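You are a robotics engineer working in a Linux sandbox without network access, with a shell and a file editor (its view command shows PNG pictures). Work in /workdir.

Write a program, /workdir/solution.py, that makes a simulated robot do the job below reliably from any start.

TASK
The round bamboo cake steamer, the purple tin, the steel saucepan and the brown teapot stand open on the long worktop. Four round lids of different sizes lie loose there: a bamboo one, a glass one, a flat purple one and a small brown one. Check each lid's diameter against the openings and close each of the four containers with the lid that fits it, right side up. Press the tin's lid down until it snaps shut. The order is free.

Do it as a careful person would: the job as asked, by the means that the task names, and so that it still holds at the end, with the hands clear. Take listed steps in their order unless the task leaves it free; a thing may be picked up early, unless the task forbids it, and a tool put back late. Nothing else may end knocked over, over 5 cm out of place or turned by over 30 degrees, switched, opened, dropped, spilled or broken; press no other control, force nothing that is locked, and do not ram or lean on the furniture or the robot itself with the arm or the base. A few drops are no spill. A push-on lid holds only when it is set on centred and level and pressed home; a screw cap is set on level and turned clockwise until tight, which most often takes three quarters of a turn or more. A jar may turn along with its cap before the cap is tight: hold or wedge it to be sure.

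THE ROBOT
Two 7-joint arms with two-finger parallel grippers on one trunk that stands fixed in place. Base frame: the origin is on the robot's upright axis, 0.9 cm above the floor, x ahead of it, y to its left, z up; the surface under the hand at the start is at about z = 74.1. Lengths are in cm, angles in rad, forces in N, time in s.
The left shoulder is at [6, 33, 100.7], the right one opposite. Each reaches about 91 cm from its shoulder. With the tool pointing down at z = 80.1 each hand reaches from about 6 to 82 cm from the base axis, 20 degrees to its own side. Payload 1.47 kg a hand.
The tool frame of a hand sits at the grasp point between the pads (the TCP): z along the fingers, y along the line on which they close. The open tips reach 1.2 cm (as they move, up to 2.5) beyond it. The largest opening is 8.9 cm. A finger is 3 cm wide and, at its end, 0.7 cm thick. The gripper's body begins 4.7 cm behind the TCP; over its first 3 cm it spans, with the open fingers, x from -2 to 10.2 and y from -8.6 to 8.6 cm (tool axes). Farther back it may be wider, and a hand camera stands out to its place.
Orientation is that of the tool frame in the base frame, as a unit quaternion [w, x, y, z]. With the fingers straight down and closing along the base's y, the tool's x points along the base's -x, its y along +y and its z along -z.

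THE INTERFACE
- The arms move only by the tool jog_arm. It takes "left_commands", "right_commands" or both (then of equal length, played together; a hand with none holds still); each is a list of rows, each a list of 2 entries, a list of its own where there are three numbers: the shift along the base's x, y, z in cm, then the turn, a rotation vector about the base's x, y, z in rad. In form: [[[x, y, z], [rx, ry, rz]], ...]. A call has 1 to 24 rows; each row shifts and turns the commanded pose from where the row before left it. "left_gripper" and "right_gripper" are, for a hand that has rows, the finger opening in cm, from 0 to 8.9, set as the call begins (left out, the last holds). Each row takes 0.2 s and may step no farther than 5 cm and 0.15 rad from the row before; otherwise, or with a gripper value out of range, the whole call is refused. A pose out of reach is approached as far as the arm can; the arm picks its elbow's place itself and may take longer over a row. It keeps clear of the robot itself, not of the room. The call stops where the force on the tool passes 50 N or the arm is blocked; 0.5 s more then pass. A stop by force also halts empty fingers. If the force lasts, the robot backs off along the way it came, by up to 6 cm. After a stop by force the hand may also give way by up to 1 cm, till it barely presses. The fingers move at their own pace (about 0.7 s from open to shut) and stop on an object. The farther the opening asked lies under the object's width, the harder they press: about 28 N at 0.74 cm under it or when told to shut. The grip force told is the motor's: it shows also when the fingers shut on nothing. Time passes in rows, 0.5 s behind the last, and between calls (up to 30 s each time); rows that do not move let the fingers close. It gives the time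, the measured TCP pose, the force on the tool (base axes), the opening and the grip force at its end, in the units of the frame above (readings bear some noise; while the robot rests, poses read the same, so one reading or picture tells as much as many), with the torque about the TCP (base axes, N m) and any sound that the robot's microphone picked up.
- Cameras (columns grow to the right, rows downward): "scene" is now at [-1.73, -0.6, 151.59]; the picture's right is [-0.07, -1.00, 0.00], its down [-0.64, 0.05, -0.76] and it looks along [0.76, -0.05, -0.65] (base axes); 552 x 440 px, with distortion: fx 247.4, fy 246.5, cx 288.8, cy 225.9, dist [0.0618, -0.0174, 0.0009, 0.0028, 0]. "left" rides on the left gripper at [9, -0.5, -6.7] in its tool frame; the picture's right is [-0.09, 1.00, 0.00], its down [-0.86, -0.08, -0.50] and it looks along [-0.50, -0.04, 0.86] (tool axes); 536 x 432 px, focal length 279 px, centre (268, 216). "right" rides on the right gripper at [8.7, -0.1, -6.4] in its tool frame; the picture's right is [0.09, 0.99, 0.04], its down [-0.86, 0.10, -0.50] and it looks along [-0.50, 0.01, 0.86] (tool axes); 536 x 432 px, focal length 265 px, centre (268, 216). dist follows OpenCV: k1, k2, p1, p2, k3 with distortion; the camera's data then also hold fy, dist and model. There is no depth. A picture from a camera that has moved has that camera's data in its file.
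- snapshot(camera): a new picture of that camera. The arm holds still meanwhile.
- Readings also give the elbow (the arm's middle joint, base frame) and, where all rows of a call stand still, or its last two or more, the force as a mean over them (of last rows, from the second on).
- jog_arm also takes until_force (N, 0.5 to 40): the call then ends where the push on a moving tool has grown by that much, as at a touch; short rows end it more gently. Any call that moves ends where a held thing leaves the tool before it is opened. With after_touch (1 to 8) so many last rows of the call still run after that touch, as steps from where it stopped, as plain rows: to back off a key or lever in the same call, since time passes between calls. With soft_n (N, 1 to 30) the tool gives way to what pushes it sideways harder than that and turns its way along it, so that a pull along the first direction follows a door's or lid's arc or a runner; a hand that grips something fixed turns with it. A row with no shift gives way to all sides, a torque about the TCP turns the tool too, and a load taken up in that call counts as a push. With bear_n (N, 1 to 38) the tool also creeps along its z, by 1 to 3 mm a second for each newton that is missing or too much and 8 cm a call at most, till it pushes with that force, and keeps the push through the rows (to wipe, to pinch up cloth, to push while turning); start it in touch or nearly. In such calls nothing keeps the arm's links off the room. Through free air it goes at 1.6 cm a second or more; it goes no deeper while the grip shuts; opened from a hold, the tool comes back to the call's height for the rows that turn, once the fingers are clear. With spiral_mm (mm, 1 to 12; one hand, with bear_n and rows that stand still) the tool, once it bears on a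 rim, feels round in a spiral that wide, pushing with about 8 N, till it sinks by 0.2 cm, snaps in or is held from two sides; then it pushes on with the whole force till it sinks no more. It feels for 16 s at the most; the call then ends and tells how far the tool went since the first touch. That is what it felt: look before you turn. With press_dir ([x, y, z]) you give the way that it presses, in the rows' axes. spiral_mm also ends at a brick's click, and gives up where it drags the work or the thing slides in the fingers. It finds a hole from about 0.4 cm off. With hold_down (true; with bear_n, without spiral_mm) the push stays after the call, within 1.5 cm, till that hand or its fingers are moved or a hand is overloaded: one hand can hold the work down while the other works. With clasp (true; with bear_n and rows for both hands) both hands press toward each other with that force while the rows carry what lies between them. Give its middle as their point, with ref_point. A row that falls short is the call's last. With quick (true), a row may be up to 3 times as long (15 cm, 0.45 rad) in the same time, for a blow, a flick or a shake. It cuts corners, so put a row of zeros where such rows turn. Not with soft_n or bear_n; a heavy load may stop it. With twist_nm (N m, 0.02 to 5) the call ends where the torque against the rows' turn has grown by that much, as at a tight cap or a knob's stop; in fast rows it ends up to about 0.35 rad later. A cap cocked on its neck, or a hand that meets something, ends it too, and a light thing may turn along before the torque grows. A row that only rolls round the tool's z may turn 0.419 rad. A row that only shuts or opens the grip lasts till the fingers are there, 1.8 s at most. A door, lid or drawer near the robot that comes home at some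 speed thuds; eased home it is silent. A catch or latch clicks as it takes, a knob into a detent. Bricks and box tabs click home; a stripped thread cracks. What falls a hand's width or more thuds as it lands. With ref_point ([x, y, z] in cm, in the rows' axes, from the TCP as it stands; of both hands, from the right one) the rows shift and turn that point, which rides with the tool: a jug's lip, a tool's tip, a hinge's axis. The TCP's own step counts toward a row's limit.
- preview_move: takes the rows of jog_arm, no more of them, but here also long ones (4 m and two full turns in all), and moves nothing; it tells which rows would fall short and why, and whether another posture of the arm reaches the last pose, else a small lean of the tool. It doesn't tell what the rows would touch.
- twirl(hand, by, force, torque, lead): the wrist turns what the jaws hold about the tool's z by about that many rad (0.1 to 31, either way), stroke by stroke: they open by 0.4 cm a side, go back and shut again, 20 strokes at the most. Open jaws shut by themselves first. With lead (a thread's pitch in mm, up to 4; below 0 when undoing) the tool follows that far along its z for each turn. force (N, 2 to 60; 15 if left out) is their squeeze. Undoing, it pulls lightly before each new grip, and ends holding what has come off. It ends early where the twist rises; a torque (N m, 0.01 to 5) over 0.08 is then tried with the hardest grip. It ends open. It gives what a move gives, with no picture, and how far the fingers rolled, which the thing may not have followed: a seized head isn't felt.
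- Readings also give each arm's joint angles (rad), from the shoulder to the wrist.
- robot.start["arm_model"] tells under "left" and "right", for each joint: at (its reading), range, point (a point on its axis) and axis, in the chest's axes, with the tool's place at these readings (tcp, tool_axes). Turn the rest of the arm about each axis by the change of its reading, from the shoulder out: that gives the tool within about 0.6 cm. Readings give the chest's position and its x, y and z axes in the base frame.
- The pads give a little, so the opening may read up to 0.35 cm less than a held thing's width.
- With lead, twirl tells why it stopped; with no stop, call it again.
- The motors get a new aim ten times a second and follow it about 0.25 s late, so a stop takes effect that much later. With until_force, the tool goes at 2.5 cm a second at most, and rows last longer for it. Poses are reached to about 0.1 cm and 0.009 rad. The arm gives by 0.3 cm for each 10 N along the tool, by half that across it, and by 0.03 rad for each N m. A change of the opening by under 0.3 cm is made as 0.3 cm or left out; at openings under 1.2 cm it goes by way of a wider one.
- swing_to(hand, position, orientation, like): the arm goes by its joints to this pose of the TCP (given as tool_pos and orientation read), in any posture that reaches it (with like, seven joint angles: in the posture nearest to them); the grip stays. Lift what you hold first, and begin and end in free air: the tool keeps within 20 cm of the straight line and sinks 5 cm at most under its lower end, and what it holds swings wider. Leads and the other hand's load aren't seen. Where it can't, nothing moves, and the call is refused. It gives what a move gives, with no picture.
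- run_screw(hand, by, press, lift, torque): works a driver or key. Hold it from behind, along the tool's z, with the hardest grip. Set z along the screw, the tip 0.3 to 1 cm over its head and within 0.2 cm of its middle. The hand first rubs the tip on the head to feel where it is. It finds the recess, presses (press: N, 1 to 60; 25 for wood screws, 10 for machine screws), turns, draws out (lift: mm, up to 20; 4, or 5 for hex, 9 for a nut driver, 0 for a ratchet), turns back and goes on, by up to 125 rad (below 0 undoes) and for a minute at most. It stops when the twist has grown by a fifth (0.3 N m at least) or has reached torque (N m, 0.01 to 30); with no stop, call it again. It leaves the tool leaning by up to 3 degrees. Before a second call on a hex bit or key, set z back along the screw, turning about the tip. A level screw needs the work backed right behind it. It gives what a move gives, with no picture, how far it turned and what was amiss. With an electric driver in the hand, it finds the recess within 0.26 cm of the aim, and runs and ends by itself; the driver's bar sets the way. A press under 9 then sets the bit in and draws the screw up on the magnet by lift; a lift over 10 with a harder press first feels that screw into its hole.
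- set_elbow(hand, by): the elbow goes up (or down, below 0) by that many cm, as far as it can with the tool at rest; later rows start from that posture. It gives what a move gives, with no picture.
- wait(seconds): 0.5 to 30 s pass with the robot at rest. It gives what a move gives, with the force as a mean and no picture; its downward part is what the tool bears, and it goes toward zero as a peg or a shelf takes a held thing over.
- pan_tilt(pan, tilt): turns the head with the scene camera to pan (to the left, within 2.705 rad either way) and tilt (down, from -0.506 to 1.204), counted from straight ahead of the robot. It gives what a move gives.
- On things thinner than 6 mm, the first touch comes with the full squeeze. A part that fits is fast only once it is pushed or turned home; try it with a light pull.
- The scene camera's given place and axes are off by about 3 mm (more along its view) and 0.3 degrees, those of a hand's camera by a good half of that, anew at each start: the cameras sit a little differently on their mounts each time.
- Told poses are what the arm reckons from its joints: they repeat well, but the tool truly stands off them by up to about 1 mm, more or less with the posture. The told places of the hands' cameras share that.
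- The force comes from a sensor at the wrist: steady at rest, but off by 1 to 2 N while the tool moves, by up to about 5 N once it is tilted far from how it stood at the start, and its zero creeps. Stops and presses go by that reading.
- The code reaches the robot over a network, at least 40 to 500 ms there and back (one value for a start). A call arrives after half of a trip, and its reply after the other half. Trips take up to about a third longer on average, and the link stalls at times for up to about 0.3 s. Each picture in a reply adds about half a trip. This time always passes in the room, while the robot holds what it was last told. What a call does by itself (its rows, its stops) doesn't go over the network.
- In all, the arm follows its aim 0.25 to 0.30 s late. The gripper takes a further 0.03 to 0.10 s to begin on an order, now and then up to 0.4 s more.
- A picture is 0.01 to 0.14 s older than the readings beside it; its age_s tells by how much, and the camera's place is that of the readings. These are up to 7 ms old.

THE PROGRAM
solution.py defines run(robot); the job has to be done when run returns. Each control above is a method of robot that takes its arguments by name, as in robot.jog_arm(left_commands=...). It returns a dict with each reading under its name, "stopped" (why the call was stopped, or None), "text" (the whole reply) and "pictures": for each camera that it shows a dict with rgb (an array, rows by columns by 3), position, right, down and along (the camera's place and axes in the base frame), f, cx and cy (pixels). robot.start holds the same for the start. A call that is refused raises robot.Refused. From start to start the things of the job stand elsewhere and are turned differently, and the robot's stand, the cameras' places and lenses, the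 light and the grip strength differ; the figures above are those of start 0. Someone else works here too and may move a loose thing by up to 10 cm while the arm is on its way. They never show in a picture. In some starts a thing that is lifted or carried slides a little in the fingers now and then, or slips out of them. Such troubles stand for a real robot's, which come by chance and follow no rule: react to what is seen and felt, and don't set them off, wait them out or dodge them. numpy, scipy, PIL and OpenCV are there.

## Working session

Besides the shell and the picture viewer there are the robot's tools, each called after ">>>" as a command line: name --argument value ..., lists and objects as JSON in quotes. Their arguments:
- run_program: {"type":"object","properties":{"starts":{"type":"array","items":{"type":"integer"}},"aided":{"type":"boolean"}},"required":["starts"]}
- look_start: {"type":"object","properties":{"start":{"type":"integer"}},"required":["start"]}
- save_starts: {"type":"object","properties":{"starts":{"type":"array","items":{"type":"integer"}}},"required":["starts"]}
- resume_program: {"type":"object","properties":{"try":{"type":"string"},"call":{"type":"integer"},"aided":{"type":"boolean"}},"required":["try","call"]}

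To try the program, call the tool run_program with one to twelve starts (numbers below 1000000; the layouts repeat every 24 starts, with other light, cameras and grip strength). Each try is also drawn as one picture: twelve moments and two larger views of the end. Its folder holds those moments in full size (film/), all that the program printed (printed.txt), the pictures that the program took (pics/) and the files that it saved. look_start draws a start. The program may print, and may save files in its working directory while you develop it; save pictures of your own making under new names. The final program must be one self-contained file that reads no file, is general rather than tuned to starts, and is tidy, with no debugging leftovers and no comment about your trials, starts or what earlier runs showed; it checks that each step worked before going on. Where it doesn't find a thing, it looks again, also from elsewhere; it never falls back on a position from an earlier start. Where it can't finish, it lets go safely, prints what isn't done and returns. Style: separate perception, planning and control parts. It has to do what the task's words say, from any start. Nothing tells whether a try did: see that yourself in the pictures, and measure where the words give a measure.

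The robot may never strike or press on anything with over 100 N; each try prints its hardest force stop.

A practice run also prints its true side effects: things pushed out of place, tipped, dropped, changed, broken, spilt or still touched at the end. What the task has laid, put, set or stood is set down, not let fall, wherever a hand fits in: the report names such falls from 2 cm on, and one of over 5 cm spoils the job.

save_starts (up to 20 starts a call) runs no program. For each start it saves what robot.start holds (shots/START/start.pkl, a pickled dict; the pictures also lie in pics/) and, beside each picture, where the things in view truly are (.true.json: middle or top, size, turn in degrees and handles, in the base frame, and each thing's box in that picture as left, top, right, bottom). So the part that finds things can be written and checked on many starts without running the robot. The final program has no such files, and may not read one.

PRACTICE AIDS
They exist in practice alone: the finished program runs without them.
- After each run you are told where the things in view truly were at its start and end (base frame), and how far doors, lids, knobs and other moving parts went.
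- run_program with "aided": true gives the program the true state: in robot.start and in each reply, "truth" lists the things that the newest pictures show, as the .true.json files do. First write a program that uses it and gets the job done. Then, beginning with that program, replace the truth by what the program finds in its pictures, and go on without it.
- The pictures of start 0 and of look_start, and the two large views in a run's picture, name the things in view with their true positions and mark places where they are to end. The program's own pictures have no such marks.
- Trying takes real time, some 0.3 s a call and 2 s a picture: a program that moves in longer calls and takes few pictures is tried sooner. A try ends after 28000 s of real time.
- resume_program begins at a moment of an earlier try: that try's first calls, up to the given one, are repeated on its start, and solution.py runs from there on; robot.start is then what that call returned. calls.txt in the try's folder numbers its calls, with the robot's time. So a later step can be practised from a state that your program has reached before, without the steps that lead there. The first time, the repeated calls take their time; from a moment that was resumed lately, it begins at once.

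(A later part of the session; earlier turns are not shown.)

>>> run_program --starts '[0]' --aided true

```text
start 0: the program ran to its end; ended at 294 s after 232 calls; force stops 0; side effects: none; picture: runs/013_start0/film.png
truly, at the start (base frame, cm): steamer lid middle [55.1, 33.9, 76.7], turned -89.0 degrees; bamboo steamer middle [80.0, 25.3, 77.7], turned -103.0 degrees; purple milk powder tin middle [82.3, 6.1, 82.5], turned -175.0 degrees; teapot lid middle [69.0, 7.4, 76.1], turned 9.0 degrees; teapot middle [59.5, -26.5, 80.0], turned -81.0 degrees; saucepan lid middle [55.6, -9.1, 77.0], turned -89.0 degrees; saucepan middle [87.8, -17.9, 79.0], turned -12.0 degrees; tin lid middle [53.3, 12.9, 74.7], turned -89.0 degrees
truly, at the end (base frame, cm): steamer lid middle [80.2, 25.2, 83.0], turned 174.0 degrees; bamboo steamer middle [80.0, 25.3, 77.7], turned -103.0 degrees; purple milk powder tin middle [82.3, 6.0, 82.5], turned -175.0 degrees; teapot lid middle [59.8, -26.8, 87.0], turned -16.0 degrees; teapot middle [59.5, -26.5, 80.0], turned -82.0 degrees; saucepan lid middle [79.6, -16.3, 85.6], turned -43.0 degrees; saucepan middle [87.8, -17.9, 79.0], turned -12.0 degrees; tin lid middle [82.3, 6.0, 90.6], turned -88.0 degrees
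truly, parts that move: top drawer slides from 0 (shut) to 380 (open) mm: 0 at the start, 0 to 0 on the way, 0 at the end; middle drawer slides from 0 (shut) to 380 (open) mm: 0 at the start, 0 to 0 on the way, 0 at the end; right sink cupboard door turns from 0 (shut) to 88 (open) degrees: 0 at the start, 0 to 0 on the way, 0 at the end; dish soap pump slides from 0 (shut) to 13 (open) mm: -0 at the start, -0 to -0 on the way, -0 at the end; food cupboard door turns from 0 (shut) to 88 (open) degrees: 0 at the start, 0 to 0 on the way, 0 at the end; rice cooker heat dial turns from 210 (shut) to 0 (open) degrees: 210 at the start, 210 to 210 on the way, 210 at the end; dial turns from 0 (shut) to 355 (open) degrees: 0 at the start, 0 to 0 on the way, 0 at the end
All four containers are closed.
```

```bash
cd /workdir && grep -v '    \.' runs/013_start0/log.txt | cut -c1-190
```

```text
  14.0   find purple lid lrlrs #5 survey<do d [-6.59 12.9  -1.17] err [ 0.11 -0.   -0.26] s 0.995 sup 0.86 cov 1.00 lean 0.0 0.8s
  14.0   find brown lid lrlrs #5 survey<do d [9.05 7.35 0.05] err [ 0.05 -0.05 -0.21] s 0.998 sup 0.80 cov 1.00 lean 0.0 0.6s
  14.0   find bamboo lid lrlrs #5 survey<do d [-5.04 33.93  0.21] err [-0.14  0.03 -0.02] s 0.994 sup 1.00 cov 1.00 lean 0.0 0.4s
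  14.0   find glass lid lrlrs #5 survey<do d [-4.34 -9.11 -0.08] err [ 0.06 -0.01 -0.33] s 1.003 sup 0.77 cov 1.00 lean 0.0 0.7s
  14.0   find steamer lrlrs #5 survey<do d [20.03 25.24  0.14] err [ 0.03 -0.06 -0.09] s 0.997 sup 0.86 cov 1.00 lean 0.0 0.5s
  14.0   find saucepan lrlrs #5 survey<do d [ 19.76 -16.29   0.08] err [ 0.16 -0.08 -0.18] s 0.999 sup 0.97 cov 1.00 lean 0.0 0.3s
  14.0   find teapot lrlrs #5 survey<do d [ -0.16 -26.88  -0.16] err [ 0.28  0.02 -0.39] s 1.007 sup 1.00 cov 1.00 lean 0.0 0.3s
  14.0   find tin lrlrs #5 survey<do d [22.42  6.2  -0.03] err [ 0.12  0.1  -0.31] s 1.004 sup 0.89 cov 1.00 lean 0.0 0.3s
  14.0 PRINT The bamboo lid (19.9 cm) fits the steamer (20.0 cm).
  14.0 PRINT The glass lid (18.0 cm) fits the saucepan (17.9 cm).
  14.0 PRINT The brown lid (8.6 cm) fits the teapot (7.8 cm).
  14.0 PRINT The purple lid (12.7 cm) fits the tin (11.6 cm).
  14.0 GRASP bamboo lid [54.96 33.93 74.09] ('left',) 90 30 room 10.0 out [0. 0. 0.]
  23.7   find purple lid s #6 notice_moves<approach NONE [53.41 12.9  73.84] [53.3 12.9 74.1] 0.1s
  23.7   find bamboo lid l #7 approach<pick_up d [ 0.07 -0.08 -0.09] err [-0.07 -0.06 -0.11] s 0.994 sup 1.00 cov 0.75 lean 0.0 0.0s
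  30.1   find purple lid s #8 notice_moves<approach NONE [53.41 12.9  73.84] [53.3 12.9 74.1] 0.1s
  30.1   find bamboo lid l #9 approach<pick_up d [-0.01 -0.    0.01] err [-0.08 -0.06 -0.1 ] s 0.994 sup 1.00 cov 0.81 lean 0.0 0.0s
  33.1   find purple lid s #10 notice_moves<approach NONE [53.41 12.9  73.84] [53.3 12.9 74.1] 0.1s
  33.1   find bamboo lid l #11 approach<pick_up d [ 0.01 -0.03 -0.  ] err [-0.07 -0.1  -0.1 ] s 0.994 sup 1.00 cov 0.67 lean 0.0 0.0s
  33.1   find bamboo lid lll #11 approach<pick_up d [-0.    0.02 -0.01] err [-0.07 -0.08 -0.11] s 0.994 sup 1.00 cov 0.82 lean 0.0 0.0s
  38.7   find bamboo lid l #12 see_held_lid<pick_up d [-0.04 -0.01  0.01] err [-0.11 -0.08 -0.1 ] s 0.994 sup 1.00 cov 0.71 lean 0.0 0.0s
  38.7   find purple lid s #13 notice_moves<pick_up NONE [53.41 12.9  73.84] [53.3 12.9 74.1] 0.1s
  42.3   find bamboo lid l #14 see_held_lid<pick_up d [ 0.02 -0.02 -0.01] err [-0.03 -0.07 -0.1 ] s 0.994 sup 1.00 cov 0.71 lean 0.0 0.0s
  52.5   find bamboo lid l #16 see_held_lid<sight d [ 0.    0.02 -0.03] err [-0.08  0.03 -0.13] s 0.994 sup 0.90 cov 0.63 lean 0.0 0.0s
  52.5   find steamer l #16 sight<place d [-0.04  0.01 -0.11] err [-0.01 -0.05 -0.2 ] s 0.997 sup 1.00 cov 0.56 lean 0.0 0.0s
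  54.7   find bamboo lid l #17 see_held_lid<sight d [0.01 0.   0.06] err [-0.14  0.08 -0.1 ] s 0.994 sup 0.94 cov 0.66 lean 0.0 0.0s
  54.7   find steamer l #17 sight<place d [-0.01  0.04 -0.11] err [ 0.02 -0.02 -0.2 ] s 0.997 sup 0.97 cov 0.40 lean 0.0 0.0s
  54.7   find steamer ll #17 sight<place d [ 0.01  0.   -0.05] err [ 0.03 -0.01 -0.25] s 0.997 sup 0.94 cov 0.59 lean 0.0 0.0s
  56.7   change steamer #18 0.01 off 0.0 h 15.0
  56.7   find bamboo lid l #19 see_held_lid<lower_onto d [-0.01  0.05 -0.09] err [-0.08  0.11 -0.1 ] s 0.994 sup 1.00 cov 0.70 lean 0.0 0.0s
  62.5   find bamboo lid l #20 see_held_lid<lower_onto d [-0.01 -0.05  0.04] err [-0.07  0.07 -0.13] s 0.994 sup 1.00 cov 0.70 lean 0.0 0.0s
  62.5   change steamer #21 0.07 off 0.0 h 2.8
  67.9   change steamer #22 0.01 off 0.0 h -0.6
  67.9 SEAT bamboo lid True believed [0.02 0.01 0.18] true [ 0.2  -0.1   6.33] 0
  74.0   find bamboo lid ll #24 is_seated<is_seated d [-0.01 -0.08 -0.01] err [-0.16  0.02 -0.13] s 0.994 sup 1.00 cov 1.00 lean 0.2 0.0s
  74.0 CHECK bamboo lid True lean 0.2 dz 0.17 true [ 0.2  -0.1   6.33] 0
  76.5   find purple lid lrs #27 survey<do d [-0.04 -0.05  0.04] err [ 0.07 -0.05 -0.22] s 0.996 sup 0.74 cov 1.00 lean 0.0 0.1s
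  76.5   find brown lid lrs #27 survey<do d [-0.07 -0.13  0.07] err [-0.02 -0.18 -0.14] s 0.998 sup 0.80 cov 1.00 lean 0.0 0.1s
  76.5   find bamboo lid lrs #27 survey<do NONE [80.04 25.22 80.32] [80.2  25.2  80.45] 0.3s
  76.5   find bamboo lid lrs #27 survey<do NONE [60.    0.   73.86] [80.2  25.2  80.45] 0.2s
  76.5   find glass lid lrs #27 survey<do d [-0.05 -0.02  0.02] err [ 0.01 -0.04 -0.31] s 1.002 sup 0.80 cov 1.00 lean 0.0 0.1s
  76.5   find saucepan lrs #27 survey<do d [ 0.15  0.02 -0.  ] err [ 0.31 -0.06 -0.18] s 0.999 sup 0.95 cov 0.95 lean 0.0 0.0s
  76.5   find teapot lrs #27 survey<do d [-0.02  0.   -0.01] err [ 0.26  0.02 -0.4 ] s 1.007 sup 1.00 cov 1.00 lean 0.0 0.0s
  76.5   find tin lrs #27 survey<do d [0.09 0.39 0.1 ] err [ 0.21  0.48 -0.2 ] s 1.004 sup 0.69 cov 0.69 lean 0.0 0.2s
  82.5   find purple lid lrlrs #30 survey<do d [ 0.04  0.07 -0.06] err [ 0.11  0.02 -0.28] s 0.996 sup 0.85 cov 1.00 lean 0.0 0.1s
  82.5   find brown lid lrlrs #30 survey<do d [ 0.07  0.12 -0.08] err [ 0.05 -0.06 -0.22] s 0.998 sup 0.81 cov 1.00 lean 0.0 0.1s
  82.5   find bamboo lid lrlrs #30 survey<do d [ 0.15 -0.05  0.06] err [-0.01 -0.04 -0.07] s 0.995 sup 0.98 cov 0.75 lean 0.2 0.1s
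  82.5   find glass lid lrlrs #30 survey<do d [ 0.03  0.04 -0.02] err [ 0.03  0.01 -0.33] s 1.002 sup 0.77 cov 1.00 lean 0.0 0.1s
  82.5   find saucepan lrlrs #30 survey<do d [-0.21 -0.06  0.  ] err [ 0.1  -0.12 -0.18] s 0.999 sup 0.96 cov 1.00 lean 0.0 0.0s
  82.5   find teapot lrlrs #30 survey<do d [ 0.03 -0.   -0.03] err [ 0.28  0.02 -0.44] s 1.007 sup 1.00 cov 1.00 lean 0.0 0.0s
  82.5   find tin lrlrs #30 survey<do d [-0.1  -0.44 -0.1 ] err [ 0.11  0.05 -0.3 ] s 1.004 sup 0.89 cov 1.00 lean 0.0 0.0s
  82.5 GRASP glass lid [55.63 -9.09 73.8 ] ('right',) -34 30 room 2.4 out [0.57 5.47 0.  ]
  87.5   find purple lid s #31 notice_moves<approach NONE [53.41 12.92 73.82] [53.3 12.9 74.1] 0.1s
  87.5   find bamboo lid s #31 notice_moves<approach NONE [80.19 25.16 80.38] [80.2  25.2  80.45] 0.0s
  87.5   find glass lid r #32 approach<pick_up d [ 0.2  -0.05 -0.01] err [ 0.24 -0.05 -0.34] s 1.002 sup 0.83 cov 1.00 lean 0.0 0.0s
  94.6   find glass lid r #34 approach<pick_up d [0.02 0.01 0.01] err [ 0.26 -0.03 -0.34] s 1.002 sup 0.90 cov 0.75 lean 0.0 0.0s
  97.5   find glass lid r #36 approach<pick_up d [ 0.01  0.01 -0.02] err [ 0.27 -0.02 -0.36] s 1.002 sup 0.93 cov 0.81 lean 0.0 0.0s
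  97.5   find glass lid rrr #36 approach<pick_up d [-0.01 -0.   -0.02] err [ 0.26 -0.03 -0.37] s 1.003 sup 0.87 cov 1.00 lean 0.0 0.1s
 102.2   find glass lid r #37 see_held_lid<pick_up d [0.03 0.09 0.  ] err [ 0.29 -0.04 -0.37] s 1.003 sup 0.97 cov 0.80 lean 0.0 0.0s
 107.6   find glass lid r #39 see_held_lid<pick_up d [0.01 0.02 0.01] err [ 0.32  0.03 -0.35] s 1.003 sup 0.95 cov 0.79 lean 0.0 0.0s
 115.9   find glass lid r #41 see_held_lid<sight d [-0.01 -0.05 -0.01] err [ 0.14  0.08 -0.39] s 1.003 sup 0.90 cov 0.80 lean 0.0 0.0s
 115.9   find saucepan r #41 sight<place d [ 0.12  0.16 -0.14] err [ 0.23  0.04 -0.32] s 0.999 sup 1.00 cov 0.66 lean 0.0 0.0s
 117.9   find glass lid r #42 see_held_lid<sight d [-0.01  0.01  0.03] err [ 0.22  0.17 -0.36] s 1.003 sup 0.93 cov 0.81 lean 0.0 0.0s
 117.9   find saucepan r #42 sight<place d [ 0.15  0.13 -0.12] err [ 0.25  0.02 -0.3 ] s 0.999 sup 0.91 cov 0.48 lean 0.0 0.0s
 117.9   find saucepan rr #42 sight<place d [ 0.    0.01 -0.05] err [ 0.25  0.03 -0.35] s 0.999 sup 0.96 cov 0.72 lean 0.0 0.0s
 119.9   change saucepan #43 0.01 off 0.3 h 12.9
 119.9   find glass lid r #44 see_held_lid<lower_onto d [ 0.05 -0.03 -0.05] err [ 0.14  0.16 -0.39] s 1.003 sup 0.85 cov 0.80 lean 0.0 0.0s
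 124.8   find glass lid r #45 see_held_lid<lower_onto d [-0.04  0.04  0.04] err [ 0.13  0.16 -0.38] s 1.003 sup 0.84 cov 0.81 lean 0.0 0.0s
 124.8   change saucepan #46 0.06 off 0.3 h 2.9
 130.2   change saucepan #47 0.11 off 0.3 h -0.6
 130.2 SEAT glass lid True believed [-0.06 -0.04 -0.01] true [ 0.01 -0.19  8.58] 0
 137.2   find glass lid rr #49 is_seated<is_seated d [ 0.08 -0.04  0.03] err [ 0.26  0.03 -0.32] s 1.003 sup 0.92 cov 1.00 lean 0.3 0.0s
 137.2 CHECK glass lid True lean 0.3 dz 0.02 true [ 0.01 -0.09  8.58] 0
 139.9   find purple lid lrs #52 survey<do d [-0.02 -0.07  0.07] err [ 0.09 -0.05 -0.21] s 0.996 sup 0.74 cov 1.00 lean 0.0 0.1s
 139.9   find brown lid lrs #52 survey<do d [-0.05 -0.13  0.1 ] err [ 0.   -0.19 -0.12] s 0.998 sup 0.80 cov 1.00 lean 0.0 0.1s
 139.9   find bamboo lid lrs #52 survey<do d [-0.31  0.11  0.14] err [-0.32  0.07  0.07] s 0.995 sup 1.00 cov 0.57 lean 0.6 0.3s
 139.9   find glass lid lrs #52 survey<do d [ 0.08 -0.   -0.02] err [ 0.34  0.03 -0.34] s 1.003 sup 0.80 cov 1.00 lean 0.5 0.1s
 139.9   find teapot lrs #52 survey<do d [-0.01  0.    0.06] err [ 0.27  0.02 -0.37] s 1.007 sup 1.00 cov 1.00 lean 0.0 0.0s
 139.9   find tin lrs #52 survey<do d [0.15 0.41 0.1 ] err [ 0.26  0.46 -0.2 ] s 1.004 sup 0.68 cov 0.68 lean 0.0 0.2s
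 139.9 GRASP brown lid [69.    7.21 73.98] ('right',) 33 30 room 2.2 out [0. 0. 0.]
 146.9   find purple lid s #53 notice_moves<approach NONE [53.39 12.85 73.89] [53.3 12.9 74.1] 0.1s
 146.9   find brown lid r #54 approach<pick_up d [ 0.1   0.31 -0.22] err [ 0.11  0.12 -0.34] s 0.998 sup 0.97 cov 1.00 lean 0.0 0.0s
 153.3   find brown lid r #56 approach<pick_up d [-0.01  0.03 -0.02] err [ 0.1   0.15 -0.36] s 0.998 sup 0.71 cov 0.82 lean 0.0 0.0s
 156.1   find purple lid s #57 notice_moves<approach NONE [53.39 12.85 73.89] [53.3 12.9 74.1] 0.1s
 156.1   find brown lid r #58 approach<pick_up d [0.04 0.05 0.01] err [ 0.14  0.2  -0.35] s 0.998 sup 0.51 cov 0.76 lean 0.0 0.1s
 156.1   find brown lid rrr #58 approach<pick_up d [-0.03 -0.06 -0.08] err [ 0.1   0.14 -0.44] s 1.000 sup 0.68 cov 1.00 lean 0.0 0.0s
 161.5   find brown lid r #59 see_held_lid<pick_up d [-0.    0.24  0.09] err [ 0.1   0.18 -0.35] s 1.000 sup 0.64 cov 0.71 lean 0.0 0.0s
 161.5   find tin s #60 notice_moves<pick_up NONE [82.56  6.56 73.9 ] [82.3  6.1 74.1] 0.1s
 165.0   find brown lid r #61 see_held_lid<pick_up d [-0.   -0.02 -0.  ] err [ 0.12  0.16 -0.37] s 1.000 sup 0.60 cov 0.68 lean 0.0 0.0s
 173.7   find brown lid r #63 see_held_lid<sight d [ 0.   -0.01 -0.  ] err [ 0.2   0.18 -0.32] s 1.000 sup 0.58 cov 0.66 lean 0.0 0.0s
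 173.7   find teapot r #63 sight<place d [-0.07  0.16  0.14] err [ 0.2   0.18 -0.23] s 1.007 sup 0.88 cov 0.88 lean 0.0 0.0s
 175.5   find brown lid r #64 see_held_lid<sight d [ 0.04 -0.    0.01] err [ 0.25  0.17 -0.32] s 1.000 sup 0.59 cov 0.64 lean 0.0 0.0s
 175.5   find teapot r #64 sight<place d [-0.07  0.08  0.1 ] err [ 0.2   0.1  -0.27] s 1.007 sup 1.00 cov 1.00 lean 0.0 0.0s
 175.5   find teapot rr #64 sight<place d [ 0.03  0.02 -0.11] err [ 0.22  0.11 -0.41] s 1.011 sup 0.95 cov 1.00 lean 0.0 0.0s
 177.2   change teapot #65 0.01 off 0.2 h 10.6
 177.2   find brown lid r #66 see_held_lid<lower_onto d [ 0.04 -0.02 -0.03] err [ 0.24  0.17 -0.35] s 1.000 sup 0.49 cov 0.55 lean 0.0 0.0s
 181.2   find brown lid r #67 see_held_lid<lower_onto NONE [ 59.8  -26.82  88.11] [ 59.5 -26.9  88.4] 0.0s
 181.2   change teapot #68 0.03 off 0.2 h 2.7
 186.5   change teapot #69 0.05 off 0.3 h -0.7
 186.5 SEAT brown lid True believed [ 0.1   0.01 -0.05] true [ 0.04 -0.   10.92] 0
 192.7   find brown lid rr #71 is_seated<is_seated d [ 0.13  0.05 -0.01] err [ 0.22  0.08 -0.37] s 0.998 sup 0.79 cov 1.00 lean 0.6 0.0s
 192.7 CHECK brown lid True lean 0.6 dz -0.06 true [ 0.24  0.1  10.92] 0
 194.5   find purple lid lrs #74 survey<do d [-0.03 -0.02 -0.01] err [ 0.06 -0.07 -0.22] s 0.996 sup 0.74 cov 1.00 lean 0.0 0.1s
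 194.5   find brown lid lrs #74 survey<do d [ 0.09  0.04 -0.1 ] err [ 0.31  0.12 -0.46] s 0.998 sup 0.74 cov 1.00 lean 2.1 0.1s
 194.5   find bamboo lid lrs #74 survey<do d [ 0.1  -0.04  0.11] err [-0.22  0.03  0.17] s 0.995 sup 1.00 cov 0.57 lean 0.5 0.0s
 194.5   find glass lid lrs #74 survey<do d [-0.1  -0.03 -0.01] err [ 0.24 -0.   -0.35] s 1.003 sup 0.80 cov 1.00 lean 0.5 0.1s
 194.5   find tin lrs #74 survey<do d [-0.1   0.05  0.09] err [ 0.16  0.51 -0.12] s 1.004 sup 0.67 cov 0.67 lean 0.0 0.3s
 194.5 GRASP purple lid [53.36 12.83 73.88] ('left', 'right') 0 45 room 11.3 out [0. 0. 0.]
 200.3   find bamboo lid s #75 notice_moves<approach NONE [79.98 25.23 80.62] [80.2  25.2  80.45] 0.1s
 200.3   find purple lid lr #77 approach<pick_up d [0.11 0.19 0.06] err [ 0.17  0.12 -0.16] s 0.996 sup 1.00 cov 0.78 lean 0.0 0.0s
 206.7   find purple lid lr #80 approach<pick_up d [-0.03  0.03 -0.01] err [ 0.14  0.15 -0.17] s 0.996 sup 1.00 cov 1.00 lean 0.0 0.0s
 209.6   find purple lid lr #83 approach<pick_up d [0.01 0.01 0.01] err [ 0.15  0.15 -0.16] s 0.995 sup 0.97 cov 1.00 lean 0.0 0.0s
 209.6   find purple lid lrlrlr #83 approach<pick_up d [ 0.01 -0.01  0.06] err [ 0.16  0.15 -0.1 ] s 0.991 sup 0.99 cov 1.00 lean 0.0 0.1s
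 220.5   find purple lid lr #85 see_held_lid<pick_up d [0.05 0.18 0.  ] err [ 0.11  0.13 -0.1 ] s 0.991 sup 0.96 cov 0.97 lean 0.0 0.0s
 223.8   find purple lid lr #88 see_held_lid<pick_up d [-0.   -0.02  0.01] err [ 0.13  0.17 -0.11] s 0.990 sup 0.90 cov 0.97 lean 0.0 0.0s
 242.5   find purple lid lr #91 see_held_lid<sight d [-0.07  0.01 -0.02] err [ 0.09  0.08 -0.12] s 0.990 sup 0.97 cov 0.97 lean 0.0 0.0s
 242.5   find tin lr #91 sight<place d [-0.08 -0.41 -0.06] err [ 0.08  0.1  -0.18] s 1.003 sup 0.98 cov 0.84 lean 0.0 0.0s
 242.5   find tin lr #91 sight<place d [-0.01  0.    0.02] err [ 0.07  0.1  -0.12] s 1.002 sup 0.98 cov 0.84 lean 0.0 0.0s
 246.3   change tin #92 0.02 off 0.1 h 5.2
 246.3   find purple lid lr #94 see_held_lid<lower_onto d [0.08 0.01 0.  ] err [ 0.1   0.11 -0.14] s 0.990 sup 0.90 cov 0.97 lean 0.0 0.0s
 248.3   find purple lid lr #96 see_held_lid<lower_onto d [-0.   -0.    0.01] err [ 0.12  0.09 -0.08] s 0.989 sup 0.90 cov 0.97 lean 0.0 0.0s
 248.3   change tin #97 0.05 off 0.1 h 2.8
 253.4   change tin #98 0.06 off 0.3 h -0.7
 253.4 SEAT purple lid True believed [ 0.08 -0.03  0.03] true [ 0.1   0.   16.03] 0
 268.2   find purple lid ll #100 is_seated<is_seated d [-0.28 -0.12 -0.05] err [-0.04  0.06 -0.12] s 0.991 sup 1.00 cov 1.00 lean 0.9 0.0s
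 268.2 CHECK purple lid True lean 0.9 dz -0.03 true [ 0.  0. 16.] 0
 270.1   find purple lid l #101 press_shut<close d [0.01 0.02 0.02] err [-0.03  0.07 -0.1 ] s 0.991 sup 1.00 cov 0.73 lean 0.0 0.0s
 281.6 !! jog_arm snap None [] press_shut<close
 290.1   find purple lid lrs #104 survey<do d [0.16 0.23 0.06] err [ 0.12  0.29 -0.06] s 0.991 sup 0.90 cov 0.96 lean 1.7 0.1s
 290.1   find brown lid lrs #104 survey<do d [ 0.1  -0.01 -0.12] err [ 0.41  0.12 -0.58] s 0.998 sup 0.72 cov 1.00 lean 1.6 0.1s
 290.1   find bamboo lid lrs #104 survey<do NONE [79.98 25.23 80.62] [80.2  25.2  80.45] 0.3s
 290.1   find bamboo lid lrs #104 survey<do NONE [60.    0.   73.86] [80.2  25.2  80.45] 0.2s
 290.1   find glass lid lrs #104 survey<do d [ 0.05  0.02 -0.01] err [ 0.29  0.02 -0.35] s 1.003 sup 0.79 cov 1.00 lean 0.7 0.1s
 293.4   find purple lid lrlrs #107 survey<do d [-0.06 -0.3  -0.11] err [-0.03 -0.01 -0.07] s 0.991 sup 0.92 cov 1.00 lean 0.4 0.1s
 293.4   find brown lid lrlrs #107 survey<do d [-0.24  0.    0.32] err [ 0.16  0.12 -0.27] s 0.997 sup 0.65 cov 1.00 lean 3.0 0.7s
 293.4   find bamboo lid lrlrs #107 survey<do d [ 0.19 -0.07 -0.14] err [-0.03 -0.04  0.03] s 0.995 sup 0.99 cov 0.76 lean 0.1 0.0s
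 293.4   find glass lid lrlrs #107 survey<do d [-0.19 -0.08  0.06] err [ 0.1  -0.06 -0.3 ] s 1.003 sup 0.77 cov 1.00 lean 0.8 0.1s
 293.4 PRINT All four containers are closed.
```

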